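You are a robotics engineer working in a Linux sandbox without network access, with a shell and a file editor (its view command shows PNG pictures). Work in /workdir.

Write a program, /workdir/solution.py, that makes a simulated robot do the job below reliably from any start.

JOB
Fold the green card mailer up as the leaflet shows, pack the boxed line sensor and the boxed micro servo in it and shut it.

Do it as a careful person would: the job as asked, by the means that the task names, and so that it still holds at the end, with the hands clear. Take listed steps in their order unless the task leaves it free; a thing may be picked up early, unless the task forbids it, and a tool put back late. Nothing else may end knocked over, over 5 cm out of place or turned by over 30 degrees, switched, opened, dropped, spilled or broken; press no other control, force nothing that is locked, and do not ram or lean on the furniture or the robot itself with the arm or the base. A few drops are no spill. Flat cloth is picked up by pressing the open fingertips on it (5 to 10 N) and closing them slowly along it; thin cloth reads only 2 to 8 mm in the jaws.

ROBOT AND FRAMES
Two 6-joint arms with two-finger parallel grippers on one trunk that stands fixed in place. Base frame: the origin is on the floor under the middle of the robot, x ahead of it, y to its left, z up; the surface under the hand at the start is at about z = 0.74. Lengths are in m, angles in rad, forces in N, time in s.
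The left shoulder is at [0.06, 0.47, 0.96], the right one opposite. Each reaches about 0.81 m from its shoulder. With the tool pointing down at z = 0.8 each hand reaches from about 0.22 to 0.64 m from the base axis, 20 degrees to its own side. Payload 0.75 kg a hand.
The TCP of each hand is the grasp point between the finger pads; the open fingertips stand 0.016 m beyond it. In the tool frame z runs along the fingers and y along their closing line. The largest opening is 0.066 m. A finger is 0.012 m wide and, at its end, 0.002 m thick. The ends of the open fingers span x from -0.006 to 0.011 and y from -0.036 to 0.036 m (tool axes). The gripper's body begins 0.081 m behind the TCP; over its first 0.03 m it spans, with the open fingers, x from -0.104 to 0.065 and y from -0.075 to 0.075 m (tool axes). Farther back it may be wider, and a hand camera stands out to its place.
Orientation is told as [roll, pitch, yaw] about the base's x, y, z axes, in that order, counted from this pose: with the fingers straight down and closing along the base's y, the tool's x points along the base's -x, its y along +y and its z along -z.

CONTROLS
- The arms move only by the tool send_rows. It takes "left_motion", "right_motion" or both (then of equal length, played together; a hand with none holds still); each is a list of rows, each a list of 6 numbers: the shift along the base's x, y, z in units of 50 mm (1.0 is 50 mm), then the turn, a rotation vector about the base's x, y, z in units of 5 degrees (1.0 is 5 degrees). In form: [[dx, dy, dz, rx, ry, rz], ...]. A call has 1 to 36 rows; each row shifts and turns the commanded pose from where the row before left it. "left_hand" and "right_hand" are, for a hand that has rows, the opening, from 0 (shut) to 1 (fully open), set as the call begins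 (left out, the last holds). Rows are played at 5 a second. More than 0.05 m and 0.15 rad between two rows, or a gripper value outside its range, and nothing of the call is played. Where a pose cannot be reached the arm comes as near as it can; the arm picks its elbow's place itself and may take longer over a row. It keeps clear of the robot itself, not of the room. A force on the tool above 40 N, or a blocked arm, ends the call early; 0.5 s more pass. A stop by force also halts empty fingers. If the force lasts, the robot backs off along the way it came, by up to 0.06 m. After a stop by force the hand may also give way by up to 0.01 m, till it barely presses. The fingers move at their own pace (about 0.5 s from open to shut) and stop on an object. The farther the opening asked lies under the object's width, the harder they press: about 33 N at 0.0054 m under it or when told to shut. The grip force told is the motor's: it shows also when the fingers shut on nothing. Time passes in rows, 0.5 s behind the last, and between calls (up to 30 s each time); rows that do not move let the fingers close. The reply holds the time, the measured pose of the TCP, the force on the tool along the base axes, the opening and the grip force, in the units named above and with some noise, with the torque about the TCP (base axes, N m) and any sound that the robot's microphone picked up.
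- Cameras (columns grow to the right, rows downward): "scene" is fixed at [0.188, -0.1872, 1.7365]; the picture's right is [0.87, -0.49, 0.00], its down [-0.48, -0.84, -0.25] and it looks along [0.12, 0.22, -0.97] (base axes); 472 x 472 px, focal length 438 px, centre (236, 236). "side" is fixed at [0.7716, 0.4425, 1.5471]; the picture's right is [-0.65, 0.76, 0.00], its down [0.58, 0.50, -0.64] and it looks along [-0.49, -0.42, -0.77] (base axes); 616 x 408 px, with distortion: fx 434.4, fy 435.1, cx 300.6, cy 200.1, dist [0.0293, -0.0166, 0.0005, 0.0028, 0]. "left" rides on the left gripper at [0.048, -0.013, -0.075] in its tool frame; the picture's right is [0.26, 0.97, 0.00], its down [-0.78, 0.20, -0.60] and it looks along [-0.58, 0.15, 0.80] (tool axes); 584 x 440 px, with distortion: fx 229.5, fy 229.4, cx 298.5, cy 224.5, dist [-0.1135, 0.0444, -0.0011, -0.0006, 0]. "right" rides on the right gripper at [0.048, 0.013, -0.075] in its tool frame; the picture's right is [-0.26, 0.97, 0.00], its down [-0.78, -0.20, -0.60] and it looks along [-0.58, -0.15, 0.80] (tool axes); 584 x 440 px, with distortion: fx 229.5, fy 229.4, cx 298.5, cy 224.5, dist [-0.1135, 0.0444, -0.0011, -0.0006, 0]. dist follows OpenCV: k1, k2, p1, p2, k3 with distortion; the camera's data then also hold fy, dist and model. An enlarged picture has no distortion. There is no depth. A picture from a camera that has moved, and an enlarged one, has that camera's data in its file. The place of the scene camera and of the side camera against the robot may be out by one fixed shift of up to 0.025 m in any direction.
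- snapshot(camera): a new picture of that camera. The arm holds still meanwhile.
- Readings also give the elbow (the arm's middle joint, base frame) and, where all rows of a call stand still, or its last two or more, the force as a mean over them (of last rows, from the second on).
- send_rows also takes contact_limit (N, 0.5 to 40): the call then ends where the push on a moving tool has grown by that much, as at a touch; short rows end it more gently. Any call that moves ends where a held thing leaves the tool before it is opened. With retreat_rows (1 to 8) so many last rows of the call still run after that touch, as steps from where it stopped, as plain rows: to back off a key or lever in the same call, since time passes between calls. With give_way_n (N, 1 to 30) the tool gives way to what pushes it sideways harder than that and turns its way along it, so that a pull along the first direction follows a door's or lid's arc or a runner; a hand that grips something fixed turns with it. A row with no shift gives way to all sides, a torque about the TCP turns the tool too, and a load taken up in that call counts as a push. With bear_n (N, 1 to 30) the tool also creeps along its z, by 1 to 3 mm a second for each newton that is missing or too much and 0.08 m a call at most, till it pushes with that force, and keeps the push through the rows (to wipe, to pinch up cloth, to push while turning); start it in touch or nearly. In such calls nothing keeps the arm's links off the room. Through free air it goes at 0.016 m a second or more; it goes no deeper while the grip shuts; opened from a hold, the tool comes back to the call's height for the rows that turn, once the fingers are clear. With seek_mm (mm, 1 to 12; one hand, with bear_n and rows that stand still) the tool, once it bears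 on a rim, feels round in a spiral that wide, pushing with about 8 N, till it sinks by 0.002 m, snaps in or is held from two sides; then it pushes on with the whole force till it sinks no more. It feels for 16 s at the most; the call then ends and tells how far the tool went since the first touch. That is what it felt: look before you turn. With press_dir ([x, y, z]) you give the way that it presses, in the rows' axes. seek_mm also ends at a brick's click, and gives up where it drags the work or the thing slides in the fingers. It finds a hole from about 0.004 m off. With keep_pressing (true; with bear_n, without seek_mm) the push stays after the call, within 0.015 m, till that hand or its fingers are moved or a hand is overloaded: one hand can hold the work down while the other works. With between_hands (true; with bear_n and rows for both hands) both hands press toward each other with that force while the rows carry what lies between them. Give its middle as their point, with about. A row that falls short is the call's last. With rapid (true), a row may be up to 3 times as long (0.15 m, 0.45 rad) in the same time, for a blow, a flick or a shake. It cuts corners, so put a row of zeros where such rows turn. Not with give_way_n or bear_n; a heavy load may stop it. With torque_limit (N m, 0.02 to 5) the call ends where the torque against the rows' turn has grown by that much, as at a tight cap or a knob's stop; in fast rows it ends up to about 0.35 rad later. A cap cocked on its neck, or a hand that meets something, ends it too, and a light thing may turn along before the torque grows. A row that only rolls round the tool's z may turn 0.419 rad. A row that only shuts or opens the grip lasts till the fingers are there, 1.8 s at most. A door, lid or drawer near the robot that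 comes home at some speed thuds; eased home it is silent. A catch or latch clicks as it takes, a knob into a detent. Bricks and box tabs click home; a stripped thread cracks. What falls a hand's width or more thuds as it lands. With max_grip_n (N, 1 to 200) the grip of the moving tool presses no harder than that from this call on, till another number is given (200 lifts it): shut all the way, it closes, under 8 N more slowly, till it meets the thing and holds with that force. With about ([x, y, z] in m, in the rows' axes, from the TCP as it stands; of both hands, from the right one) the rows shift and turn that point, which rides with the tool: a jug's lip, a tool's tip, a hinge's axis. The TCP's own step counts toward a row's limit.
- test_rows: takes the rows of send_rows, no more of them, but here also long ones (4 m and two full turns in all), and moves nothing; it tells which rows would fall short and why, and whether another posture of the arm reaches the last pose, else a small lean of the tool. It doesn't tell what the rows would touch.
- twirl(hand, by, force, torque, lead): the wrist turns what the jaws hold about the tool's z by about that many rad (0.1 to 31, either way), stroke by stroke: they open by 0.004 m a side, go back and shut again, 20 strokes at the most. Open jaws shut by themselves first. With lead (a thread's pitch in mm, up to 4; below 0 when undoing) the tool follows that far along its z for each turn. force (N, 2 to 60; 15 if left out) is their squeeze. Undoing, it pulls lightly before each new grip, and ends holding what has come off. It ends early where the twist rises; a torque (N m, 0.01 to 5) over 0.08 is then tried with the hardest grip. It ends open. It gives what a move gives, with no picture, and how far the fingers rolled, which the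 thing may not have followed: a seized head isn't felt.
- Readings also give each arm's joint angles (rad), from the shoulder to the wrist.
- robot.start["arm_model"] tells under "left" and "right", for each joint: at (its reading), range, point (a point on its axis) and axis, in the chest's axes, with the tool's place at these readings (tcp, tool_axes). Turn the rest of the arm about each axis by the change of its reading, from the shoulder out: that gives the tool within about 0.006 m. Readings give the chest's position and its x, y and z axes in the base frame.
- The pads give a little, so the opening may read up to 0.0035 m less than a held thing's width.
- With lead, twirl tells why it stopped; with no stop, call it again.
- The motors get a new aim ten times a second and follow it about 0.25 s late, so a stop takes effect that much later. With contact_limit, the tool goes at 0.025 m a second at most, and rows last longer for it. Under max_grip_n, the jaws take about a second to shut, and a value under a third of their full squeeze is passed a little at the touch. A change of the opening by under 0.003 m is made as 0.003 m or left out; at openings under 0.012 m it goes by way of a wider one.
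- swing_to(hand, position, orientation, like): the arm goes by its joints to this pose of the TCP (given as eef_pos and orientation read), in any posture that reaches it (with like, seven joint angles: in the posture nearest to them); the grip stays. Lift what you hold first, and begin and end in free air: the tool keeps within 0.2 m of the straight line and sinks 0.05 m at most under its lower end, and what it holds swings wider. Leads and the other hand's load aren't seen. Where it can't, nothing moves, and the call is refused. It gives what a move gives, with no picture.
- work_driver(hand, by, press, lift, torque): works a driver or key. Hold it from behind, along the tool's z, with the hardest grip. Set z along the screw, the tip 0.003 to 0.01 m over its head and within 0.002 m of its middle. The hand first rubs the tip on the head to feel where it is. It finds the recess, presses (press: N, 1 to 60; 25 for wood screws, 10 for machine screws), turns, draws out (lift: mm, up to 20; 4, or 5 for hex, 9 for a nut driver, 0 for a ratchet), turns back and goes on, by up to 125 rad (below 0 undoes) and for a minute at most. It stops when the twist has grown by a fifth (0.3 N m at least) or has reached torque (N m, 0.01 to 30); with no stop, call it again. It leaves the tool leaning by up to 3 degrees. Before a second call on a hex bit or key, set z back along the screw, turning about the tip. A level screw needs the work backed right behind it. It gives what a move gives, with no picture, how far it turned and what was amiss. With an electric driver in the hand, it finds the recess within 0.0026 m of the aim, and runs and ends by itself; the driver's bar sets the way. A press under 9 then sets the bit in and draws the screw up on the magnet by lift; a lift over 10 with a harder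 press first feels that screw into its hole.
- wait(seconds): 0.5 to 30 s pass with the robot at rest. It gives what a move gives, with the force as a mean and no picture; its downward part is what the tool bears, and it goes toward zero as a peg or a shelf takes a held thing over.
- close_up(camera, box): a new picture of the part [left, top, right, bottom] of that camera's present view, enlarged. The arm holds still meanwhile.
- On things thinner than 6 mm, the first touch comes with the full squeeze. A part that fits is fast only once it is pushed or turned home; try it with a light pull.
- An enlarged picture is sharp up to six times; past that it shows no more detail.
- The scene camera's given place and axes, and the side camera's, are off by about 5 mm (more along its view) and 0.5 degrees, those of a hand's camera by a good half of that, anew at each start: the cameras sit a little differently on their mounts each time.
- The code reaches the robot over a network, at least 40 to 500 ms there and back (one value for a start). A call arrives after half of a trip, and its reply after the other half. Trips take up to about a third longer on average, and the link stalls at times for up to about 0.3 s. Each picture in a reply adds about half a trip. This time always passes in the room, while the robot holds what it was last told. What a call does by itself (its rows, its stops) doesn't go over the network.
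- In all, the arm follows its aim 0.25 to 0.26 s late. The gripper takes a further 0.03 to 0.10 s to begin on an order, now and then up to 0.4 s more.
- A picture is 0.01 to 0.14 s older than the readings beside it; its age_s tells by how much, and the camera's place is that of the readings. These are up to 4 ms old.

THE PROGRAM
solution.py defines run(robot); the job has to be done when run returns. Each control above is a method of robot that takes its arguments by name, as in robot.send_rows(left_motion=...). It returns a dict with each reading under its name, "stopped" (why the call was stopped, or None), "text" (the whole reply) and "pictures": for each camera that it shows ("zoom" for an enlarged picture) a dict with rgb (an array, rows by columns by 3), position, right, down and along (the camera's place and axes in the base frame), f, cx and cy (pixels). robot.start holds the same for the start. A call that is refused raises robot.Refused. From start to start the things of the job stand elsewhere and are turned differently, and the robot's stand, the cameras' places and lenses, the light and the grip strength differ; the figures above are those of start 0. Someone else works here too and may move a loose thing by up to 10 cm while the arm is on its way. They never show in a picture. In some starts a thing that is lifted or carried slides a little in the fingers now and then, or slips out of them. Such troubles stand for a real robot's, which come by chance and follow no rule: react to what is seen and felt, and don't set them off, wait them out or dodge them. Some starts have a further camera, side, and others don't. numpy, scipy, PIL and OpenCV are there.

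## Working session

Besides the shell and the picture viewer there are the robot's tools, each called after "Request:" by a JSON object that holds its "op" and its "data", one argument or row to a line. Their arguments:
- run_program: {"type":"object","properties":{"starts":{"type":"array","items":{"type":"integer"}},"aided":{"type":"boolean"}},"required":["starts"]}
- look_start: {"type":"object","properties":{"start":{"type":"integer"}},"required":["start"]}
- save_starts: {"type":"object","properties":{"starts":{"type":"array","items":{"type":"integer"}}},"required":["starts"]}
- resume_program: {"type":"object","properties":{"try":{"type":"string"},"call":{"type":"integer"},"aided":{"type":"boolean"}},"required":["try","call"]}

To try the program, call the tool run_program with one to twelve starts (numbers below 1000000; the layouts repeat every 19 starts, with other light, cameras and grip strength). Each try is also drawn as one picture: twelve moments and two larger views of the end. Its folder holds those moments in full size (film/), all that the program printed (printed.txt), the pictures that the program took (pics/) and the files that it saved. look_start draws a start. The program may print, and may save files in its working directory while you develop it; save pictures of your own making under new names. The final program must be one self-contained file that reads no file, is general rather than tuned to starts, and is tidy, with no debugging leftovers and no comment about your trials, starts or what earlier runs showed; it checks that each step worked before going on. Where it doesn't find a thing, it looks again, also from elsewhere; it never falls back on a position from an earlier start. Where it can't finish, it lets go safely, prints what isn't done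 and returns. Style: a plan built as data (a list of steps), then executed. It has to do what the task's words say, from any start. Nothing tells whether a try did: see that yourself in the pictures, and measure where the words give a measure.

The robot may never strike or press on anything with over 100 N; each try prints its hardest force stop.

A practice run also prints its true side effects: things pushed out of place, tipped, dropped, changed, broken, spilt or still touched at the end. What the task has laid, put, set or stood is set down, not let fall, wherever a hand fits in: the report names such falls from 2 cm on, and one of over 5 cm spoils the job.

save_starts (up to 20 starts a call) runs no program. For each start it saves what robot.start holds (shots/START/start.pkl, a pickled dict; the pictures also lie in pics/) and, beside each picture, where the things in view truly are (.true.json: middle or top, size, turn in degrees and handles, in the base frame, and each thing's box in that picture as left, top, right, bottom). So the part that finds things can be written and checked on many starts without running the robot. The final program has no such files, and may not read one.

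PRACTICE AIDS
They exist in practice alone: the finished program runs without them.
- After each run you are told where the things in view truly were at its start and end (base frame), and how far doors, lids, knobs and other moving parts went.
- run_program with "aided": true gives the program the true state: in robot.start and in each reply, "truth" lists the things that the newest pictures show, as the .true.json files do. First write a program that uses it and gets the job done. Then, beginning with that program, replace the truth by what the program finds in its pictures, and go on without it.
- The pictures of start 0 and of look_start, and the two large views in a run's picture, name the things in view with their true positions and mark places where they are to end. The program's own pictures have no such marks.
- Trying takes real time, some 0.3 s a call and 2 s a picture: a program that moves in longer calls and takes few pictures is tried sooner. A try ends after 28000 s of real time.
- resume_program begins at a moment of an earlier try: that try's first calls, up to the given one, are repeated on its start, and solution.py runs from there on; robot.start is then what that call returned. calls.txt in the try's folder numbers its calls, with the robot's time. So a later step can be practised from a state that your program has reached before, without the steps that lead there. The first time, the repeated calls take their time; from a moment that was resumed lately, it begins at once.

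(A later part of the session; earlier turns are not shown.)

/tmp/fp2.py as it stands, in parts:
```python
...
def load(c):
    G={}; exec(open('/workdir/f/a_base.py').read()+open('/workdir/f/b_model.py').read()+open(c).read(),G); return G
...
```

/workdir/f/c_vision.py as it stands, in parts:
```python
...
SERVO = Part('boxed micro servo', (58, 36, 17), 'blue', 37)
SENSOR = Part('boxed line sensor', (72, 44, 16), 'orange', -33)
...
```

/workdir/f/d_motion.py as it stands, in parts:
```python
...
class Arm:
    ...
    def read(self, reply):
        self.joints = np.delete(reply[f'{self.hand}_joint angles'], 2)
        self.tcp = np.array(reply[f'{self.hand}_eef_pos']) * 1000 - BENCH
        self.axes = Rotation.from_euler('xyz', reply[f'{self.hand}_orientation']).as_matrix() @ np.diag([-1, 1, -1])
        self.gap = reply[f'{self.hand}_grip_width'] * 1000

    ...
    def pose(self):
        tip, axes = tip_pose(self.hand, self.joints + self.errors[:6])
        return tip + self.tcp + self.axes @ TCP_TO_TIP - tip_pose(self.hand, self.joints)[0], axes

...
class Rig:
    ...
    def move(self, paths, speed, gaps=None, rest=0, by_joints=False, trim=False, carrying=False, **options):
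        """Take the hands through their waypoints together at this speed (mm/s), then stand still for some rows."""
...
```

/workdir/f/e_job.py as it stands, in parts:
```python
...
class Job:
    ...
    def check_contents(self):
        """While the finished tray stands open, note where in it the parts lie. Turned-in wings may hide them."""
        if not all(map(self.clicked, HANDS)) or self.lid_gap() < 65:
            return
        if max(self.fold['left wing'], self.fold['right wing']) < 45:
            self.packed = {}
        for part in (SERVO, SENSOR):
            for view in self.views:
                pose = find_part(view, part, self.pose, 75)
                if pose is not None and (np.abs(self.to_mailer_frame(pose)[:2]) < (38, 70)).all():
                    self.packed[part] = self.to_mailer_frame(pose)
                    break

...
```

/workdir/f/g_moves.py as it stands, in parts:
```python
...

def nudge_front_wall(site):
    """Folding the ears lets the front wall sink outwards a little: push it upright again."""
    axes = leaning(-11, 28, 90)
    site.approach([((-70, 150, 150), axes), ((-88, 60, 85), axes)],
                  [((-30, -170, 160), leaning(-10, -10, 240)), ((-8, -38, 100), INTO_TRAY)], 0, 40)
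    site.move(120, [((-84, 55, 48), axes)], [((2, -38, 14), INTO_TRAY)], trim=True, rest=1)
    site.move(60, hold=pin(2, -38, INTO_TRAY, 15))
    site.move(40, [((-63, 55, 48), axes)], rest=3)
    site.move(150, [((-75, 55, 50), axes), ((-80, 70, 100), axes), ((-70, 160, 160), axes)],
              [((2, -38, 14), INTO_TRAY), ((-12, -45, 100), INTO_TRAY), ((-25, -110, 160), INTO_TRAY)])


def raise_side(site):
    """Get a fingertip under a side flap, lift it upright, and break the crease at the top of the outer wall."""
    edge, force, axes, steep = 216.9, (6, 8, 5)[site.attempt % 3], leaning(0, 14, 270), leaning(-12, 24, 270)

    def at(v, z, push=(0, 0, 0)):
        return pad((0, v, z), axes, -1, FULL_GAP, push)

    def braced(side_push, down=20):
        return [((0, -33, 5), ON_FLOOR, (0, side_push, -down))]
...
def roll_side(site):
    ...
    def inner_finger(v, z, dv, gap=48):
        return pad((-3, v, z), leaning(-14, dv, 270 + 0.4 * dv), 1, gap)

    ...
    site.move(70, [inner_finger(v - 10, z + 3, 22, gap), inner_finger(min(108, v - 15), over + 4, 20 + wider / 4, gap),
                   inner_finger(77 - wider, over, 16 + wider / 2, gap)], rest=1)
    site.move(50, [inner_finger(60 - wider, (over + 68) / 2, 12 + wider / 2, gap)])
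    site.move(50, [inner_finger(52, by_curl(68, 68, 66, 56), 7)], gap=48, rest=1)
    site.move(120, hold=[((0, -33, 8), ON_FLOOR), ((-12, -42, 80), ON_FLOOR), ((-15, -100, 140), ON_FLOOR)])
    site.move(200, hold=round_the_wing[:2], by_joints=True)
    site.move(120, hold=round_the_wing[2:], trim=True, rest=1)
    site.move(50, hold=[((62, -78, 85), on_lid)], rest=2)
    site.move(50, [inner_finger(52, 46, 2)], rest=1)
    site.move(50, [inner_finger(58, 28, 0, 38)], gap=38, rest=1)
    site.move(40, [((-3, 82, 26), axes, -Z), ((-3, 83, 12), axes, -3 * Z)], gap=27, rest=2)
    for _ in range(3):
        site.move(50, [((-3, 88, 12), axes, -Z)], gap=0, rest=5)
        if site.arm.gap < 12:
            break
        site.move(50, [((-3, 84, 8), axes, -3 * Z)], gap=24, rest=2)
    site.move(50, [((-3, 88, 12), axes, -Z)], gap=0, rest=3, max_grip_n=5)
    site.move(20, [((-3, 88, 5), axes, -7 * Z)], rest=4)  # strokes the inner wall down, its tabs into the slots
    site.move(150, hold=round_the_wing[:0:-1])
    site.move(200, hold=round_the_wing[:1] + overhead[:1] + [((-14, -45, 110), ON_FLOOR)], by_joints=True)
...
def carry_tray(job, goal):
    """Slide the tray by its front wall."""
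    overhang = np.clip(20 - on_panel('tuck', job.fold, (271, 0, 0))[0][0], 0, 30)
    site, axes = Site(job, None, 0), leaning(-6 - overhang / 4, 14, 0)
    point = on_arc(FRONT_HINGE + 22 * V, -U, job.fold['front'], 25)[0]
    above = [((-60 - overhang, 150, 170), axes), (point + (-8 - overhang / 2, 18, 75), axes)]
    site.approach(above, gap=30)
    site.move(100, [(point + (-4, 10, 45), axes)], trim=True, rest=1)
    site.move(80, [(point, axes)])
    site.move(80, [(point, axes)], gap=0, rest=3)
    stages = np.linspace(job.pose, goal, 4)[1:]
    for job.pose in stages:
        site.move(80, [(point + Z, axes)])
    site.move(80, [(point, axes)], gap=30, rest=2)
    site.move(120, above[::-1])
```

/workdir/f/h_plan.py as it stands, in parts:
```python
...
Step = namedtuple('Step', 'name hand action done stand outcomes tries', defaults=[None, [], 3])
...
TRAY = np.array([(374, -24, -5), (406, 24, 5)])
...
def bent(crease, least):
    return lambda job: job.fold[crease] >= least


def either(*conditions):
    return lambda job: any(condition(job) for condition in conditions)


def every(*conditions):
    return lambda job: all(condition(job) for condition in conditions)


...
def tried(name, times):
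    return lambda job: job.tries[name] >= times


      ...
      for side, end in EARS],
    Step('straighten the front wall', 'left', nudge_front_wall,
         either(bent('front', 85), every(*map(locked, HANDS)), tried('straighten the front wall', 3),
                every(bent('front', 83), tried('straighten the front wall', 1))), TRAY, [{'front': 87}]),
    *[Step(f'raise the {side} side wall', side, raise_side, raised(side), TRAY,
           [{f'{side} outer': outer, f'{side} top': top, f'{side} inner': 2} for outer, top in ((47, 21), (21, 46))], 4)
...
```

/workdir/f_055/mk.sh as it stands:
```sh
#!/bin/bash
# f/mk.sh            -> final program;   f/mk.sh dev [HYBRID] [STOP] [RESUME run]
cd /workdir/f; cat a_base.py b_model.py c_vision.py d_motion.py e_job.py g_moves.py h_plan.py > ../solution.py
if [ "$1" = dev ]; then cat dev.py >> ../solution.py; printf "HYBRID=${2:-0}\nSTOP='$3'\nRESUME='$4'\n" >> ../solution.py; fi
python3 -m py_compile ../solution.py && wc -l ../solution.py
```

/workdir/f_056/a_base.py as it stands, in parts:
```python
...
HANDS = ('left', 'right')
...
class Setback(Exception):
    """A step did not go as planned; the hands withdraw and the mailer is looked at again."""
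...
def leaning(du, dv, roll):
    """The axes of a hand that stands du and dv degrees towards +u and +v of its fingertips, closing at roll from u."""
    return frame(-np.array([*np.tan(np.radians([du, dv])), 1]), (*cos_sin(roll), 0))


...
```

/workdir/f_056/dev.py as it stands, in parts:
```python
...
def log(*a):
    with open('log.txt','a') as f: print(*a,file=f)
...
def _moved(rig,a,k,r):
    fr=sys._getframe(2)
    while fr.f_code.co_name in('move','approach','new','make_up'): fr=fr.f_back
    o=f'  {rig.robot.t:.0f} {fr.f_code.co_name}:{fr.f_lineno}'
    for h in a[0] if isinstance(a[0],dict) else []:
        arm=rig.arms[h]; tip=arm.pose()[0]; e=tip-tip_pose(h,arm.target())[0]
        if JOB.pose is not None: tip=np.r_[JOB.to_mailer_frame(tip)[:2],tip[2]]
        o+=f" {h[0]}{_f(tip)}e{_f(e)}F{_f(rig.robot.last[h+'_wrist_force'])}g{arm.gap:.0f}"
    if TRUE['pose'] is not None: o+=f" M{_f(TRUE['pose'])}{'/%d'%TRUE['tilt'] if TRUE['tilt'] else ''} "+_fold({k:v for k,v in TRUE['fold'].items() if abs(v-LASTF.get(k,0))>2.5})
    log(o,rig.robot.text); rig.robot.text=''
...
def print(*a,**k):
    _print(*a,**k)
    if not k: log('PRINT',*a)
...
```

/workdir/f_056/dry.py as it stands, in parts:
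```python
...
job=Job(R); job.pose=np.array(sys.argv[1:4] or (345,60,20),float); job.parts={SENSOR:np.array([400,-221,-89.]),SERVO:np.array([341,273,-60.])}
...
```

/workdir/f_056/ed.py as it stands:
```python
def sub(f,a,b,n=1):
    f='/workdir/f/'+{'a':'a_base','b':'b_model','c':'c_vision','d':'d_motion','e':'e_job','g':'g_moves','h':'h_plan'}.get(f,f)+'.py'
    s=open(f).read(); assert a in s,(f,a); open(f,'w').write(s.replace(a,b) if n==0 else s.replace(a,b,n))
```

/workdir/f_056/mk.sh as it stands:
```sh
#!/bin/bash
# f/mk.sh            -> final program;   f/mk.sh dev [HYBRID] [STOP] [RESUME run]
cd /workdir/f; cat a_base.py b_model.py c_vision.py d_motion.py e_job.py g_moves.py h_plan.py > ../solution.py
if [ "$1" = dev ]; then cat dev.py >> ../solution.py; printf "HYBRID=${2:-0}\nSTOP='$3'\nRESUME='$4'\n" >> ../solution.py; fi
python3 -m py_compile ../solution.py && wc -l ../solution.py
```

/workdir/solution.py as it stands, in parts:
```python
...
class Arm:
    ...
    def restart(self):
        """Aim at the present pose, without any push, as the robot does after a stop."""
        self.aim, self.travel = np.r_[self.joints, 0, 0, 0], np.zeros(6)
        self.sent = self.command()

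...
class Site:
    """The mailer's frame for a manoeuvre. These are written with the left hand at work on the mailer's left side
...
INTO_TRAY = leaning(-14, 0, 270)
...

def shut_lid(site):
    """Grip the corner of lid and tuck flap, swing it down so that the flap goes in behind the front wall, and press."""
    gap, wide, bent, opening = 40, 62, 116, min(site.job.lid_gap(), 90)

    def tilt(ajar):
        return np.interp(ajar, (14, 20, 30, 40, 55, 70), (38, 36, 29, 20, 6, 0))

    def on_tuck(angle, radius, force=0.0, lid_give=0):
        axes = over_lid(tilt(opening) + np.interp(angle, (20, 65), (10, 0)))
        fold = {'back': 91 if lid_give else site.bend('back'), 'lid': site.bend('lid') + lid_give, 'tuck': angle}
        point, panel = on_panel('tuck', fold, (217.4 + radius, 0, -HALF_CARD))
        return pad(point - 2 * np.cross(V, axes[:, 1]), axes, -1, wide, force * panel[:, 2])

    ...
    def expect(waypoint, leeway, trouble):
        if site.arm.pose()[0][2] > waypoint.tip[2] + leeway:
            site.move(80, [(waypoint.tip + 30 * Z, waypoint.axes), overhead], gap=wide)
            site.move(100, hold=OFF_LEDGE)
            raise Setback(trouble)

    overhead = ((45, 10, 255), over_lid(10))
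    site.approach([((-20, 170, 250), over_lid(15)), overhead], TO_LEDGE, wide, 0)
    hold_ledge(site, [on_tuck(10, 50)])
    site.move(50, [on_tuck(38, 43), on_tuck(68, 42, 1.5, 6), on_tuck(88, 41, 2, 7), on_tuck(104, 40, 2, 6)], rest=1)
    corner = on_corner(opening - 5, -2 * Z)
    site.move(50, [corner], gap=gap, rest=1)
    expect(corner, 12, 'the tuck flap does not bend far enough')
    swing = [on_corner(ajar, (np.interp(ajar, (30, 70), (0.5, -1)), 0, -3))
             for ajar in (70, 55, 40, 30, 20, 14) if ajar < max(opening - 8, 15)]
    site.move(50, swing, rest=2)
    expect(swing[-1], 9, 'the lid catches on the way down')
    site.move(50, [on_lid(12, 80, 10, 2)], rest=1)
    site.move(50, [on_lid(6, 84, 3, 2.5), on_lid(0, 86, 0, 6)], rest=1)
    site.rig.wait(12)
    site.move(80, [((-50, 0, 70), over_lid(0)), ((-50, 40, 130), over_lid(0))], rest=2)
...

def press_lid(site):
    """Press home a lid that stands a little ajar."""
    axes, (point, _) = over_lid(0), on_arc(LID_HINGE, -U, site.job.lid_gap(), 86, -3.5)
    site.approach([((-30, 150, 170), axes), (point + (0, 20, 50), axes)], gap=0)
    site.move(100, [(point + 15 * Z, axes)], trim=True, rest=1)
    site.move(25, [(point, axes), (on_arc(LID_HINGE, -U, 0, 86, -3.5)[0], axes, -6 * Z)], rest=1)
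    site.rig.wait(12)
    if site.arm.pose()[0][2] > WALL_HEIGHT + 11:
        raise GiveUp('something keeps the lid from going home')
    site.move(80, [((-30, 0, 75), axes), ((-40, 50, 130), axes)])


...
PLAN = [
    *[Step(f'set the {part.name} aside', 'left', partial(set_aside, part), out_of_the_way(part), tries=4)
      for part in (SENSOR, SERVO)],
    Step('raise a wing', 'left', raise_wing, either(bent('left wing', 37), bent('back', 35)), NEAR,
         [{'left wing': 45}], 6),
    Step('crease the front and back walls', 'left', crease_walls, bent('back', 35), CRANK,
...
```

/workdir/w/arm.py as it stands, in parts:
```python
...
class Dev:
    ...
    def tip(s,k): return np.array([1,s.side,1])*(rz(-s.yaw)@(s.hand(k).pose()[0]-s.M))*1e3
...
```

```bash
cd /workdir; grep -l -e 'pack:.*held thing' -e 'set_aside:.*held thing' -e 'put_down:.*held thing' runs/*/log.txt; grep -h -e 'pack:.*held thing' -e 'set_aside:.*held thing' -e 'put_down:.*held thing' runs/*/log.txt | cut -c1-200 | head; grep -h -i 'thud' runs/*/log.txt | cut -c1-60,150-300 | head; for f in runs/05[56]_start*/log.txt; do grep '   packed' $f | tail -1 | cut -c10-; done; grep -c . runs/04[7-9]*/log.txt | wc -l; ls runs | tr '\n' ' ' | tail -c 900
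```

```text
 {'micro servo': '[11 6 -0]', 'line sensor': '[4 -42 171]'}
 {'micro servo': '[4 40 3]', 'line sensor': '[7 -32 -0]'}
 {'micro servo': '[5 40 -1]', 'line sensor': '[7 -33 -2]'}
 {'micro servo': '[8 35 -0]', 'line sensor': '[5 -37 -0]'}
 {'micro servo': '[7 39 -1]', 'line sensor': '[8 -33 0]'}
 {'micro servo': '[7 41 1]', 'line sensor': '[4 -33 1]'}
 {'micro servo': '[11 33 1]', 'line sensor': '[5 -37 -1]'}
 {'micro servo': '[9 44 1]', 'line sensor': '[7 -33 1]'}
 {'micro servo': '[4 40 2]', 'line sensor': '[5 -34 1]'}
 {'micro servo': '[12 40 1]', 'line sensor': '[4 -30 -1]'}
 {'micro servo': '[4 45 9]', 'line sensor': '[-2 -34 3]'}
 {'micro servo': '[8 38 2]', 'line sensor': '[-1 -30 1]'}
 {'micro servo': '[9 37 0]', 'line sensor': '[9 -35 0]'}
 {'micro servo': '[9 39 3]', 'line sensor': '[-0 -32 2]'}
 {'micro servo': '[5 42 0]', 'line sensor': '[6 -30 -1]'}
 {'micro servo': '[2 38 0]', 'line sensor': '[-2 -38 -1]'}
 {'micro servo': '[5 39 -1]', 'line sensor': '[8 -33 -1]'}
 {'micro servo': '[6 38 -2]', 'line sensor': '[8 -32 -3]'}
 {'micro servo': '[8 43 -1]', 'line sensor': '[9 -36 0]'}
 {'micro servo': '[1 40 2]', 'line sensor': '[5 -30 0]'}
 {'micro servo': '[8 43 2]', 'line sensor': '[9 -31 1]'}
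 {'micro servo': '[-1 40 179]', 'line sensor': '[-10 -32 7]'}
 {'micro servo': '[10 37 -0]', 'line sensor': '[1 -35 1]'}
 {'micro servo': '[6 39 -1]', 'line sensor': '[2 -35 1]'}
19
art7 035_start7 036_start0 036_start7 037_start0 037_start7 038_start7 039_start7 040_start7 041_start7 042_start7 043_start7 044_start0 044_start1 044_start11 044_start7 045_start0 045_start11 045_start15 045_start2 045_start5 045_start7 046_start0 046_start11 046_start12 046_start15 046_start2 046_start5 046_start7 046_start9 047_start0 047_start1 047_start10 047_start13 047_start14 047_start16 047_start17 047_start18 047_start3 047_start4 047_start6 047_start8 048_start21 048_start23 048_start24 048_start27 048_start30 048_start31 049_start27 050_start31 051_start27 052_start27 053_start31 054_start24 055_start38 055_start39 055_start40 055_start41 055_start42 055_start43 055_start44 055_start45 055_start46 055_start47 055_start48 055_start49 056_start50 056_start51 056_start52 056_start53 056_start54 056_start55 056_start56 056_start57 056_start58 056_start59 056_start60 056_start61 
```

```bash
cd /workdir/f; cat > /tmp/e5.py <<'EOF'
from ed import sub
s=open('g_moves.py').read()
a=s.index('def nudge_front_wall(site):'); b=s.index('def raise_side(site):')
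s=s[:a]+s[b:]
s=s.rstrip('\n')+'''


def straighten_front_wall(site):
    """Folding the ears makes the front wall lean in or out. Gripped, it takes the slant of the fingers."""
    carry_tray(site.job, TRAY.mean(0))


'''
open('g_moves.py','w').write(s)
sub('g',"leaning(-6 - overhang / 4, 14, 0)","leaning(-3.5 - overhang / 3, 14, 0)")
sub('g',"""    site.move(50, [inner_finger(52, 46, 2)], rest=1)
""","""    site.move(50, [inner_finger(52, 46, 2)], rest=1)
    if site.arm.pose()[0][2] > inner_finger(52, 46, 2).tip[2] + 12:
        raise Setback('the inner wall catches on its way down')
""")
sub('h',"""    Step('straighten the front wall', 'left', nudge_front_wall,
         either(bent('front', 85), every(*map(locked, HANDS)), tried('straighten the front wall', 3),
                every(bent('front', 83), tried('straighten the front wall', 1))), TRAY, [{'front': 87}]),
""","""    Step('straighten the front wall', None, straighten_front_wall,
         either(lambda job: 84 <= job.fold['front'] <= 89.5, *map(locked, HANDS), tried('straighten the front wall', 3)),
         None, [{'front': 87}]),
""")
sub('e',"""        for part in (SERVO, SENSOR):
            for view in self.views:
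""","""        for part in {SERVO, SENSOR} - set(self.packed):
            for view in self.views:
""")
EOF
PYTHONPATH=. python3 /tmp/e5.py; tail -22 g_moves.py; head -3 h_plan.py; cd ..; f/mk.sh dev 0 '' ''; python3 /tmp/dbg.py 349 2 1 2>&1 | grep -v Setback | tail -6 | cut -c1-200; sed -n 1,66p f/dry.py | cut -c1-220 | tail -22
```

```text
def carry_tray(job, goal):
    """Slide the tray by its front wall."""
    overhang = np.clip(20 - on_panel('tuck', job.fold, (271, 0, 0))[0][0], 0, 30)
    site, axes = Site(job, None, 0), leaning(-3.5 - overhang / 3, 14, 0)
    point = on_arc(FRONT_HINGE + 22 * V, -U, job.fold['front'], 25)[0]
    above = [((-60 - overhang, 150, 170), axes), (point + (-8 - overhang / 2, 18, 75), axes)]
    site.approach(above, gap=30)
    site.move(100, [(point + (-4, 10, 45), axes)], trim=True, rest=1)
    site.move(80, [(point, axes)])
    site.move(80, [(point, axes)], gap=0, rest=3)
    stages = np.linspace(job.pose, goal, 4)[1:]
    for job.pose in stages:
        site.move(80, [(point + Z, axes)])
    site.move(80, [(point, axes)], gap=30, rest=2)
    site.move(120, above[::-1])


def straighten_front_wall(site):
    """Folding the ears makes the front wall lean in or out. Gripped, it takes the slant of the fingers."""
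    carry_tray(site.job, TRAY.mean(0))


# ---------------------------------------------------------------------------------------------------- the plan

Step = namedtuple('Step', 'name hand action done stand outcomes tries', defaults=[None, [], 3])
1857 ../solution.py
    set_front_wall:153 lrail-lid=7
    grip:317 lfinger-front=5
    set_wing:385 lrail-left wing=8
sim time 905
        if bad: print('   ',tag,*bad)
    LOG.clear()
def survey(s,expected=None,*_):
    before=dict(s.fold); s.fold={**s.fold,**(expected or {})}
    if 'front ear in' in CUR[0]: s.fold.update(front=80,back=81)
    pass; s.to_lookout(); report(before,s.fold); T[0]+=3
    if CUR[0].startswith('pack'): p=SERVO if 'servo' in CUR[0] else SENSOR; s.packed[p]=np.array([-14.,p.berth,15])
    if CUR[0].startswith('move the'): p=SERVO if 'servo' in CUR[0] else SENSOR; s.packed[p]=np.array([4.,p.berth,0])
    if 'aside' in CUR[0]: p=SERVO if 'servo' in CUR[0] else SENSOR; s.parts[p][1]=375*np.sign(s.parts[p][1])
    for h in HANDS: s.clicks[h]+=2*(h in CUR[0] and 'click' in CUR[0])
    if os.environ.get('ST') and 'raise the' in CUR[0]: s.fold.update(zip([CUR[0].split()[2]+x for x in(' outer',' top',' inner')],map(float,os.environ['ST'].split())))
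    if 'front wall up' in CUR[0] and len(sys.argv)>6: s.pose=np.array(sys.argv[4:7],float)
    CUR[0]=''
Job.survey=survey; Job.check_contents=lambda s:None; CUR=['']; old=Site.__init__
def init(s,*a):
    old(s,*a); st=sys._getframe(1).f_locals.get('step')
    if st: CUR[0]=st.name; print(round(T[0]),st.name) if os.environ.get('V') else None
Site.__init__=init
job=Job(R); job.pose=np.array(sys.argv[1:4] or (345,60,20),float); job.parts={SENSOR:np.array([400,-221,-89.]),SERVO:np.array([341,273,-60.])}
job.to_lookout()
for wp in SIGHTING_POSES+[OTHER_LOOKOUT]+PART_LOOKOUTS+[LOOKOUT]: job.rig.move(both(wp),220,by_joints=True)
job.survey(); execute(job,PLAN); print('sim time',round(T[0]))
```

```bash
cd /workdir/f; cat >> dev.py <<'EOF'

if os.path.exists('/workdir/SABOTAGE'):
    _n=int(os.getcwd().split('start')[1].split('_')[0]); SAB=json.load(open('/workdir/SABOTAGE')).get(str(_n),[])
    _src=open('/workdir/solution.py').read()
    if 'underbent' in SAB:
        _s=_src[_src.index('def shut_lid('):_src.index('def press_lid(')].replace('def shut_lid','def bad_shut').replace('40, 62, 116','46, 62, 80').replace(', on_tuck(88, 41, 2, 7), on_tuck(104, 40, 2, 6)','').replace('expect(corner, 12','expect(corner, 92')
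        exec(_s); PLAN[-2]=PLAN[-2]._replace(action=lambda site:(shut_lid if site.attempt else bad_shut)(site))
    _sm=Site.move; _cnt=Counter()
    def _smove(s,*a,**k):
        name=sys._getframe(1).f_code.co_name; _cnt[name]+=1
        for item in SAB:
            if item[0]==name and item[1]==_cnt[name]:
                log('SABOTAGE',item)
                if item[2]=='drop':
                    _sm(s,150,[((-15,160,100),INTO_TRAY),((item[3],item[4],100),INTO_TRAY)],rest=1); _sm(s,100,[((item[3],item[4],100),INTO_TRAY)],gap=66,rest=3)
                elif item[2]=='part': _sm(s,a[0],a[1][:item[3]],rest=1)
                else: _sm(s,*a,**k)
                for arm in s.rig.arms.values(): arm.restart()
                raise Setback('sabotage')
        _sm(s,*a,**k)
    Site.move=_smove
EOF
sed -i "s/while fr.f_code.co_name in('move','approach','new','make_up')/while fr.f_code.co_name in('move','approach','new','make_up','_smove')/" dev.py
cat > ../SABOTAGE <<'EOF'
{"62":["underbent"],"63":["underbent"],"64":["underbent",["crease_walls",8,"stop"]],
 "65":[["shut_lid",3,"part",2],["set_front_wall",4,"stop"]],"66":[["shut_lid",3,"part",4],["raise_side",9,"stop"]],"67":[["shut_lid",3,"stop"],["roll_side",10,"stop"]],
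 "68":[["pack",1,"drop",-15,190],["crease_walls",6,"stop"]],"69":[["pack",1,"drop",-10,100],["set_back_wall",5,"stop"]],"70":[["pack",2,"drop",-10,78],["set_ear",3,"stop"]],
 "71":[["pack",1,"drop",-10,30],["set_wing",4,"stop"]],"72":[["crease_tuck",3,"stop"],["crease_walls",10,"stop"]],"73":[["pack",2,"drop",-45,40],["raise_wing",5,"stop"]]}
EOF
cd ..; f/mk.sh dev 0 '' ''; mkdir -p /tmp/x_start62; cd /tmp/x_start62; python3 -c "exec(open('/workdir/solution.py').read()); print(SAB,PLAN[-2].name)"; cd /workdir; rm -rf f_057; cp -r f f_057
```

```text
1878 ../solution.py
['underbent'] shut the lid
```

Request:
{"op": "run_program", "data": {
  "starts": [62,63,64,65,66,67,68,69,70,71,72,73],
  "aided": true
}}

```text
start 62: the program ran to its end; ended at 1226 s after 623 calls; force stops 0; side effects: none; picture: runs/057_start62/film.png
truly, at the start (base frame, m): green card mailer middle [0.344, 0.042, 0.741], turned -119.0 degrees; boxed line sensor middle [0.4, -0.221, 0.748], turned -89.0 degrees; green card mailer inside top [0.348, 0.04, 0.743], turned -119.0 degrees; boxed micro servo middle [0.437, 0.369, 0.748], turned -115.0 degrees; green card mailer right back ear middle [0.36, -0.097, 0.741], turned to 0.0 degrees (shut 90.0, open 0.0); green card mailer right outer wall middle [0.284, -0.065, 0.741], turned to -0.0 degrees (shut 90.0, open 0.0); green card mailer right wall top middle [0.268, -0.094, 0.741], turned to 0.0 degrees (shut 90.0, open 0.0); green card mailer back wall middle [0.417, 0.001, 0.741], turned to -0.0 degrees (shut 90.0, open 0.0); green card mailer right inner wall middle [0.252, -0.122, 0.741], turned to 0.0 degrees (shut 90.0, open 0.0); green card mailer right lid wing middle [0.438, -0.13, 0.741], turned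 to 0.0 degrees (shut 90.0, open 0.0); green card mailer right front ear middle [0.217, -0.017, 0.741], turned to -0.0 degrees (shut 90.0, open 0.0); green card mailer left front ear middle [0.329, 0.181, 0.741], turned to -0.0 degrees (shut 90.0, open 0.0); green card mailer left outer wall middle [0.405, 0.149, 0.741], turned to -0.0 degrees (shut 90.0, open 0.0); green card mailer left wall top middle [0.421, 0.178, 0.741], turned to 0.0 degrees (shut 90.0, open 0.0); green card mailer lid middle [0.488, -0.039, 0.741], turned to -0.0 degrees (shut 90.0, open 0.0); green card mailer left inner wall middle [0.437, 0.206, 0.741], turned to 0.0 degrees (shut 90.0, open 0.0)
truly, at the end (base frame, m): green card mailer middle [0.398, -0.005, 0.741], turned -82.0 degrees; boxed line sensor middle [0.405, -0.04, 0.751], turned 8.0 degrees; green card mailer inside top [0.402, -0.005, 0.743], turned -82.0 degrees; boxed micro servo middle [0.394, 0.032, 0.751], turned -171.0 degrees; green card mailer right lid wing middle [0.408, -0.085, 0.813], turned to 93.3 degrees (shut 90.0, open 0.0); green card mailer right wall top middle [0.411, -0.094, 0.801], turned to 81.6 degrees (shut 90.0, open 0.0); green card mailer left wall top middle [0.385, 0.084, 0.801], turned to 80.6 degrees (shut 90.0, open 0.0); green card mailer left lid wing middle [0.385, 0.075, 0.813], turned to 92.7 degrees (shut 90.0, open 0.0); green card mailer right front ear middle [0.379, -0.099, 0.771], turned to 89.5 degrees (shut 90.0, open 0.0); green card mailer right outer wall middle [0.412, -0.098, 0.771], turned to 89.6 degrees (shut 90.0, open 0.0); green card mailer right inner wall middle [0.411, -0.091, 0.773], turned to 97.6 degrees (shut 90.0, open 0.0); green card mailer left outer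 wall middle [0.385, 0.087, 0.771], turned to 89.6 degrees (shut 90.0, open 0.0); green card mailer left front ear middle [0.353, 0.079, 0.771], turned to 89.5 degrees (shut 90.0, open 0.0); green card mailer left inner wall middle [0.386, 0.08, 0.773], turned to 98.6 degrees (shut 90.0, open 0.0); green card mailer tuck flap middle [0.343, -0.013, 0.871], turned to 10.8 degrees (shut 90.0, open 0.0); green card mailer left back ear middle [0.415, 0.088, 0.77], turned to 89.5 degrees (shut 90.0, open 0.0)
truly, parts that move: green card mailer right back ear turns from 90 (shut) to 0 (open) degrees: 0 at the start, -66.5 to 152.8 on the way, 89.5 at the end; green card mailer right outer wall turns from 90 (shut) to 0 (open) degrees: -0 at the start, -0.3 to 90.5 on the way, 89.6 at the end; green card mailer right wall top turns from 90 (shut) to 0 (open) degrees: 0 at the start, -1.1 to 99.3 on the way, 81.6 at the end; green card mailer back wall turns from 90 (shut) to 0 (open) degrees: -0 at the start, -0.1 to 158.7 on the way, 89.8 at the end; green card mailer right inner wall turns from 90 (shut) to 0 (open) degrees: 0 at the start, 0 to 109.1 on the way, 97.6 at the end; green card mailer right lid wing turns from 90 (shut) to 0 (open) degrees: 0 at the start, -0.8 to 159.8 on the way, 93.3 at the end; green card mailer right front ear turns from 90 (shut) to 0 (open) degrees: -0 at the start, -47.3 to 152.9 on the way, 89.5 at the end; green card mailer left front ear turns from 90 (shut) to 0 (open) degrees: -0 at the start, -47.3 to 153.5 on the way, 89.5 at the end
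Setback while trying to shut the lid: the lid catches on the way down
Setback while trying to shut the lid: the lid catches on the way down
Stopping: could not shut the lid.
Not done: shut the lid; press the lid home
t 1225.7 {'square the mailer up': 4, 'roll the left side wall over': 5, "click the left wall's tabs home": 4, 'shut the lid': 3}

start 63: the program ran to its end; ended at 955 s after 437 calls; force stops 0; side effects: none; picture: runs/057_start63/film.png
truly, at the start (base frame, m): green card mailer middle [0.309, 0.076, 0.741], turned -75.0 degrees; boxed line sensor middle [0.372, -0.299, 0.748], turned -118.0 degrees; green card mailer inside top [0.313, 0.077, 0.743], turned -75.0 degrees; boxed micro servo middle [0.341, 0.377, 0.748], turned -56.0 degrees; green card mailer left back ear middle [0.36, 0.207, 0.741], turned to 0.0 degrees (shut 90.0, open 0.0); green card mailer left lid wing middle [0.444, 0.218, 0.741], turned to 0.0 degrees (shut 90.0, open 0.0); green card mailer right wall top middle [0.348, -0.075, 0.741], turned to 0.0 degrees (shut 90.0, open 0.0); green card mailer right outer wall middle [0.34, -0.043, 0.741], turned to -0.0 degrees (shut 90.0, open 0.0); green card mailer left outer wall middle [0.278, 0.195, 0.741], turned to -0.0 degrees (shut 90.0, open 0.0); green card mailer left wall top middle [0.27, 0.227, 0.741], turned to 0.0 degrees (shut 90.0, open 0.0); green card mailer right inner wall middle [0.356, -0.106, 0.741], turned to 0.0 degrees (shut 90.0, open 0.0); green card mailer left inner wall middle [0.262, 0.258, 0.741], turned to 0.0 degrees (shut 90.0, open 0.0); green card mailer lid middle [0.469, 0.118, 0.741], turned to -0.0 degrees (shut 90.0, open 0.0); green card mailer back wall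 middle [0.39, 0.097, 0.741], turned to -0.0 degrees (shut 90.0, open 0.0); green card mailer right back ear middle [0.417, -0.013, 0.741], turned to 0.0 degrees (shut 90.0, open 0.0); green card mailer right front ear middle [0.258, -0.054, 0.741], turned to -0.0 degrees (shut 90.0, open 0.0)
truly, at the end (base frame, m): green card mailer middle [0.449, 0.008, 0.741], turned -113.0 degrees; boxed line sensor middle [0.44, -0.024, 0.751], turned -23.0 degrees; green card mailer inside top [0.453, 0.006, 0.743], turned -113.0 degrees; boxed micro servo middle [0.469, 0.04, 0.751], turned 155.0 degrees; green card mailer right wall top middle [0.413, -0.075, 0.801], turned to 83.6 degrees (shut 90.0, open 0.0); green card mailer right lid wing middle [0.414, -0.065, 0.813], turned to 93.3 degrees (shut 90.0, open 0.0); green card mailer tuck flap middle [0.395, 0.031, 0.861], turned to 33.8 degrees (shut 90.0, open 0.0); green card mailer left lid wing middle [0.479, 0.082, 0.813], turned to 94.5 degrees (shut 90.0, open 0.0); green card mailer right outer wall middle [0.412, -0.078, 0.771], turned to 89.6 degrees (shut 90.0, open 0.0); green card mailer left front ear middle [0.458, 0.102, 0.769], turned to 89.5 degrees (shut 90.0, open 0.0); green card mailer left wall top middle [0.485, 0.09, 0.801], turned to 81.4 degrees (shut 90.0, open 0.0); green card mailer right back ear middle [0.441, -0.087, 0.769], turned to 89.5 degrees (shut 90.0, open 0.0); green card mailer right inner wall middle [0.415, -0.072, 0.772], turned to 95.7 degrees (shut 90.0, open 0.0); green card mailer right front ear middle [0.386, -0.063, 0.769], turned to 89.7 degrees (shut 90.0, open 0.0); green card mailer left outer wall middle [0.487, 0.093, 0.771], turned to 89.6 degrees (shut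 90.0, open 0.0); green card mailer left inner wall middle [0.484, 0.087, 0.773], turned to 97.8 degrees (shut 90.0, open 0.0)
truly, parts that move: green card mailer left back ear turns from 90 (shut) to 0 (open) degrees: 0 at the start, -63.8 to 156.4 on the way, 89.5 at the end; green card mailer left lid wing turns from 90 (shut) to 0 (open) degrees: 0 at the start, -19.9 to 162.8 on the way, 94.5 at the end; green card mailer right wall top turns from 90 (shut) to 0 (open) degrees: 0 at the start, -1.1 to 98.6 on the way, 83.6 at the end; green card mailer right outer wall turns from 90 (shut) to 0 (open) degrees: -0 at the start, -0.3 to 90.9 on the way, 89.6 at the end; green card mailer left outer wall turns from 90 (shut) to 0 (open) degrees: -0 at the start, -0 to 90.9 on the way, 89.6 at the end; green card mailer left wall top turns from 90 (shut) to 0 (open) degrees: 0 at the start, -0.2 to 98.4 on the way, 81.4 at the end; green card mailer right inner wall turns from 90 (shut) to 0 (open) degrees: 0 at the start, 0 to 111.8 on the way, 95.7 at the end; green card mailer left inner wall turns from 90 (shut) to 0 (open) degrees: 0 at the start, 0 to 109.2 on the way, 97.8 at the end
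Stopping: could not shut the lid.
Not done: shut the lid; press the lid home
t 954.4 {'square the mailer up': 2, 'shut the lid': 3}

start 64: the program ran to its end; ended at 282 s after 176 calls; force stops 1, the hardest at 40 N; side effects: none; picture: runs/057_start64/film.png
truly, at the start (base frame, m): green card mailer middle [0.355, 0.01, 0.741], turned -90.0 degrees; boxed line sensor middle [0.456, -0.285, 0.748], turned -122.0 degrees; green card mailer inside top [0.359, 0.01, 0.743], turned -90.0 degrees; boxed micro servo middle [0.414, 0.328, 0.748], turned -103.0 degrees; green card mailer left wall top middle [0.355, 0.166, 0.741], turned to 0.0 degrees (shut 90.0, open 0.0); green card mailer left inner wall middle [0.355, 0.199, 0.741], turned to 0.0 degrees (shut 90.0, open 0.0); green card mailer left outer wall middle [0.355, 0.133, 0.741], turned to -0.0 degrees (shut 90.0, open 0.0); green card mailer left back ear middle [0.437, 0.124, 0.741], turned to 0.0 degrees (shut 90.0, open 0.0); green card mailer right outer wall middle [0.355, -0.113, 0.741], turned to -0.0 degrees (shut 90.0, open 0.0); green card mailer right wall top middle [0.355, -0.145, 0.741], turned to 0.0 degrees (shut 90.0, open 0.0); green card mailer left front ear middle [0.273, 0.124, 0.741], turned to -0.0 degrees (shut 90.0, open 0.0); green card mailer right front ear middle [0.273, -0.103, 0.741], turned to -0.0 degrees (shut 90.0, open 0.0); green card mailer right inner wall middle [0.355, -0.178, 0.741], turned to 0.0 degrees (shut 90.0, open 0.0); green card mailer right back ear middle [0.438, -0.103, 0.741], turned to 0.0 degrees (shut 90.0, open 0.0); green card mailer left lid wing middle [0.521, 0.114, 0.741], turned to 0.0 degrees (shut 90.0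, open 0.0); green card mailer front wall middle [0.272, 0.01, 0.741], turned to 0.0 degrees (shut 90.0, open 0.0)
truly, at the end (base frame, m): green card mailer middle [0.359, 0.007, 0.742], turned -87.0 degrees; boxed line sensor middle [0.398, -0.382, 0.748], turned -122.0 degrees; green card mailer inside top [0.363, 0.007, 0.743], turned -87.0 degrees; boxed micro servo middle [0.414, 0.328, 0.748], turned -103.0 degrees; green card mailer left inner wall middle [0.349, 0.195, 0.742], turned to 0.1 degrees (shut 90.0, open 0.0); green card mailer right inner wall middle [0.369, -0.181, 0.742], turned to 0.2 degrees (shut 90.0, open 0.0); green card mailer left wall top middle [0.35, 0.163, 0.742], turned to -0.1 degrees (shut 90.0, open 0.0); green card mailer right wall top middle [0.367, -0.148, 0.742], turned to -0.2 degrees (shut 90.0, open 0.0); green card mailer left outer wall middle [0.352, 0.13, 0.742], turned to 0.0 degrees (shut 90.0, open 0.0); green card mailer left front ear middle [0.272, 0.116, 0.751], turned to 0.1 degrees (shut 90.0, open 0.0); green card mailer right front ear middle [0.285, -0.111, 0.752], turned to 0.8 degrees (shut 90.0, open 0.0); green card mailer right outer wall middle [0.366, -0.116, 0.742], turned to 0.0 degrees (shut 90.0, open 0.0); green card mailer left back ear middle [0.435, 0.125, 0.745], turned to 0.1 degrees (shut 90.0, open 0.0); green card mailer right back ear middle [0.447, -0.102, 0.745], turned to 0.1 degrees (shut 90.0, open 0.0); green card mailer left lid wing middle [0.517, 0.113, 0.768], turned to 45.7 degrees (shut 90.0, open 0.0); green card mailer right lid wing middle [0.53, -0.087, 0.752], turned to 0.3 degrees (shut 90.0, open 0.0)
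truly, parts that move: green card mailer left wall top turns from 90 (shut) to 0 (open) degrees: 0 at the start, -0.2 to 0 on the way, -0.1 at the end; green card mailer left inner wall turns from 90 (shut) to 0 (open) degrees: 0 at the start, 0 to 0.1 on the way, 0.1 at the end; green card mailer left outer wall turns from 90 (shut) to 0 (open) degrees: -0 at the start, -0 to 2.1 on the way, 0 at the end; green card mailer left back ear turns from 90 (shut) to 0 (open) degrees: 0 at the start, 0 to 0.1 on the way, 0.1 at the end; green card mailer right outer wall turns from 90 (shut) to 0 (open) degrees: -0 at the start, -0 to 2.5 on the way, 0 at the end; green card mailer right wall top turns from 90 (shut) to 0 (open) degrees: 0 at the start, -0.2 to 0 on the way, -0.2 at the end; green card mailer left front ear turns from 90 (shut) to 0 (open) degrees: -0 at the start, -0 to 0.1 on the way, 0.1 at the end; green card mailer right front ear turns from 90 (shut) to 0 (open) degrees: -0 at the start, -0 to 0.9 on the way, 0.8 at the end
Setback while trying to crease the front and back walls: sabotage
Setback while trying to raise a wing: stopped in row 5 (right hand): the force on the tool passed its limit at 40 N (the readings are from after the stop); the commanded pose is now the measured one
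Setback while trying to crease the front and back walls: the wing is not between the fingers
Setback while trying to crease the front and back walls: the wing is not between the fingers
Stopping: could not crease the front and back walls.
Not done: crease the front and back walls; stand the back wall up; stand the front wall up; turn the left back ear in; turn the left front ear in; turn the right back ear in; turn the right front ear in; straighten the front wall; raise the left side wall; raise the right side wall; roll the left side wall over; click the left wall's tabs home; roll the right side wall over; click the right wall's tabs home; pack the boxed micro servo; pack the boxed line sensor; turn the left wing in; turn the right wing in; crease the tuck flap; shut the lid; press the lid home
t 281.6 {'raise a wing': 2, 'square the mailer up': 4, 'crease the front and back walls': 3}

start 65: the program ran to its end; ended at 1076 s after 541 calls; force stops 1, the hardest at 40 N; side effects: none; picture: runs/057_start65/film.png
truly, at the start (base frame, m): green card mailer middle [0.338, 0.054, 0.741], turned -65.0 degrees; boxed line sensor middle [0.378, -0.289, 0.748], turned -98.0 degrees; green card mailer inside top [0.341, 0.056, 0.743], turned -65.0 degrees; boxed micro servo middle [0.392, 0.313, 0.748], turned -119.0 degrees; green card mailer left back ear middle [0.363, 0.192, 0.741], turned to 0.0 degrees (shut 90.0, open 0.0); green card mailer left lid wing middle [0.443, 0.219, 0.741], turned to 0.0 degrees (shut 90.0, open 0.0); green card mailer back wall middle [0.413, 0.09, 0.741], turned to -0.0 degrees (shut 90.0, open 0.0); green card mailer left outer wall middle [0.285, 0.165, 0.741], turned to -0.0 degrees (shut 90.0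, open 0.0); green card mailer left wall top middle [0.271, 0.195, 0.741], turned to 0.0 degrees (shut 90.0, open 0.0); green card mailer lid middle [0.487, 0.125, 0.741], turned to -0.0 degrees (shut 90.0, open 0.0); green card mailer left inner wall middle [0.257, 0.224, 0.741], turned to 0.0 degrees (shut 90.0, open 0.0); green card mailer left front ear middle [0.215, 0.122, 0.741], turned to -0.0 degrees (shut 90.0, open 0.0); green card mailer tuck flap middle [0.558, 0.158, 0.741], turned to -0.0 degrees (shut 90.0, open 0.0); green card mailer front wall middle [0.262, 0.018, 0.741], turned to 0.0 degrees (shut 90.0, open 0.0); green card mailer right back ear middle [0.461, -0.014, 0.741], turned to 0.0 degrees (shut 90.0, open 0.0); green card mailer right lid wing middle [0.532, 0.031, 0.741], turned to 0.0 degrees (shut 90.0, open 0.0)
truly, at the end (base frame, m): green card mailer middle [0.38, 0.005, 0.741], turned -86.0 degrees; boxed line sensor middle [0.394, -0.023, 0.751], turned 8.0 degrees; green card mailer inside top [0.384, 0.006, 0.743], turned -86.0 degrees; boxed micro servo middle [0.38, 0.044, 0.751], turned -176.0 degrees; green card mailer left wall top middle [0.374, 0.095, 0.801], turned to 81.7 degrees (shut 90.0, open 0.0); green card mailer right wall top middle [0.386, -0.085, 0.801], turned to 82.8 degrees (shut 90.0, open 0.0); green card mailer left outer wall middle [0.374, 0.099, 0.771], turned to 89.6 degrees (shut 90.0, open 0.0); green card mailer left front ear middle [0.341, 0.093, 0.772], turned to 89.4 degrees (shut 90.0, open 0.0); green card mailer right front ear middle [0.353, -0.087, 0.772], turned to 89.7 degrees (shut 90.0, open 0.0); green card mailer left inner wall middle [0.374, 0.092, 0.773], turned to 97.6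 degrees (shut 90.0, open 0.0); green card mailer left lid wing middle [0.375, 0.086, 0.778], turned to 93.7 degrees (shut 90.0, open 0.0); green card mailer right outer wall middle [0.387, -0.088, 0.771], turned to 89.6 degrees (shut 90.0, open 0.0); green card mailer left back ear middle [0.404, 0.097, 0.769], turned to 89.5 degrees (shut 90.0, open 0.0); green card mailer right inner wall middle [0.386, -0.081, 0.772], turned to 96.4 degrees (shut 90.0, open 0.0); green card mailer right lid wing middle [0.386, -0.076, 0.778], turned to 91.3 degrees (shut 90.0, open 0.0); green card mailer right back ear middle [0.416, -0.082, 0.769], turned to 89.5 degrees (shut 90.0, open 0.0)
truly, parts that move: green card mailer left back ear turns from 90 (shut) to 0 (open) degrees: 0 at the start, -62.7 to 155.9 on the way, 89.5 at the end; green card mailer left lid wing turns from 90 (shut) to 0 (open) degrees: 0 at the start, -20.8 to 161.7 on the way, 93.7 at the end; green card mailer back wall turns from 90 (shut) to 0 (open) degrees: -0 at the start, -0.1 to 157.9 on the way, 91.3 at the end; green card mailer left outer wall turns from 90 (shut) to 0 (open) degrees: -0 at the start, -0 to 90.5 on the way, 89.6 at the end; green card mailer left wall top turns from 90 (shut) to 0 (open) degrees: 0 at the start, -0.2 to 99 on the way, 81.7 at the end; green card mailer lid turns from 90 (shut) to 0 (open) degrees: -0 at the start, -4.7 to 91.2 on the way, 89.9 at the end; green card mailer left inner wall turns from 90 (shut) to 0 (open) degrees: 0 at the start, 0 to 109.1 on the way, 97.6 at the end; green card mailer left front ear turns from 90 (shut) to 0 (open) degrees: -0 at the start, -73.4 to 153.5 on the way, 89.4 at the end
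Setback while trying to stand the front wall up: sabotage
Setback while trying to stand the front wall up: stopped in row 5 (left hand): the force on the tool passed its limit at 40 N (the readings are from after the stop); the commanded pose is now the measured one
Setback while trying to shut the lid: sabotage
The mailer is folded, packed and shut.
t 1074.8 {'square the mailer up': 8, 'stand the front wall up': 2, 'shut the lid': 2}

start 66: the program ran to its end; ended at 989 s after 508 calls; force stops 1, the hardest at 40 N; side effects: none; picture: runs/057_start66/film.png
truly, at the start (base frame, m): green card mailer middle [0.362, -0.003, 0.741], turned -83.0 degrees; boxed line sensor middle [0.401, -0.296, 0.748], turned -80.0 degrees; green card mailer inside top [0.366, -0.003, 0.743], turned -83.0 degrees; boxed micro servo middle [0.392, 0.356, 0.748], turned -55.0 degrees; green card mailer right front ear middle [0.295, -0.126, 0.741], turned to -0.0 degrees (shut 90.0, open 0.0); green card mailer right outer wall middle [0.377, -0.125, 0.741], turned to -0.0 degrees (shut 90.0, open 0.0); green card mailer right wall top middle [0.381, -0.158, 0.741], turned to 0.0 degrees (shut 90.0, open 0.0); green card mailer right inner wall middle [0.385, -0.19, 0.741], turned to 0.0 degrees (shut 90.0, open 0.0); green card mailer front wall middle [0.279, -0.014, 0.741], turned to 0.0 degrees (shut 90.0, open 0.0); green card mailer right back ear middle [0.458, -0.106, 0.741], turned to 0.0 degrees (shut 90.0, open 0.0); green card mailer left inner wall middle [0.338, 0.183, 0.741], turned to 0.0 degrees (shut 90.0, open 0.0); green card mailer left wall top middle [0.342, 0.151, 0.741], turned to 0.0 degrees (shut 90.0, open 0.0); green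 card mailer left outer wall middle [0.347, 0.119, 0.741], turned to -0.0 degrees (shut 90.0, open 0.0); green card mailer left back ear middle [0.429, 0.12, 0.741], turned to 0.0 degrees (shut 90.0, open 0.0); green card mailer back wall middle [0.445, 0.007, 0.741], turned to -0.0 degrees (shut 90.0, open 0.0); green card mailer left front ear middle [0.266, 0.099, 0.741], turned to -0.0 degrees (shut 90.0, open 0.0)
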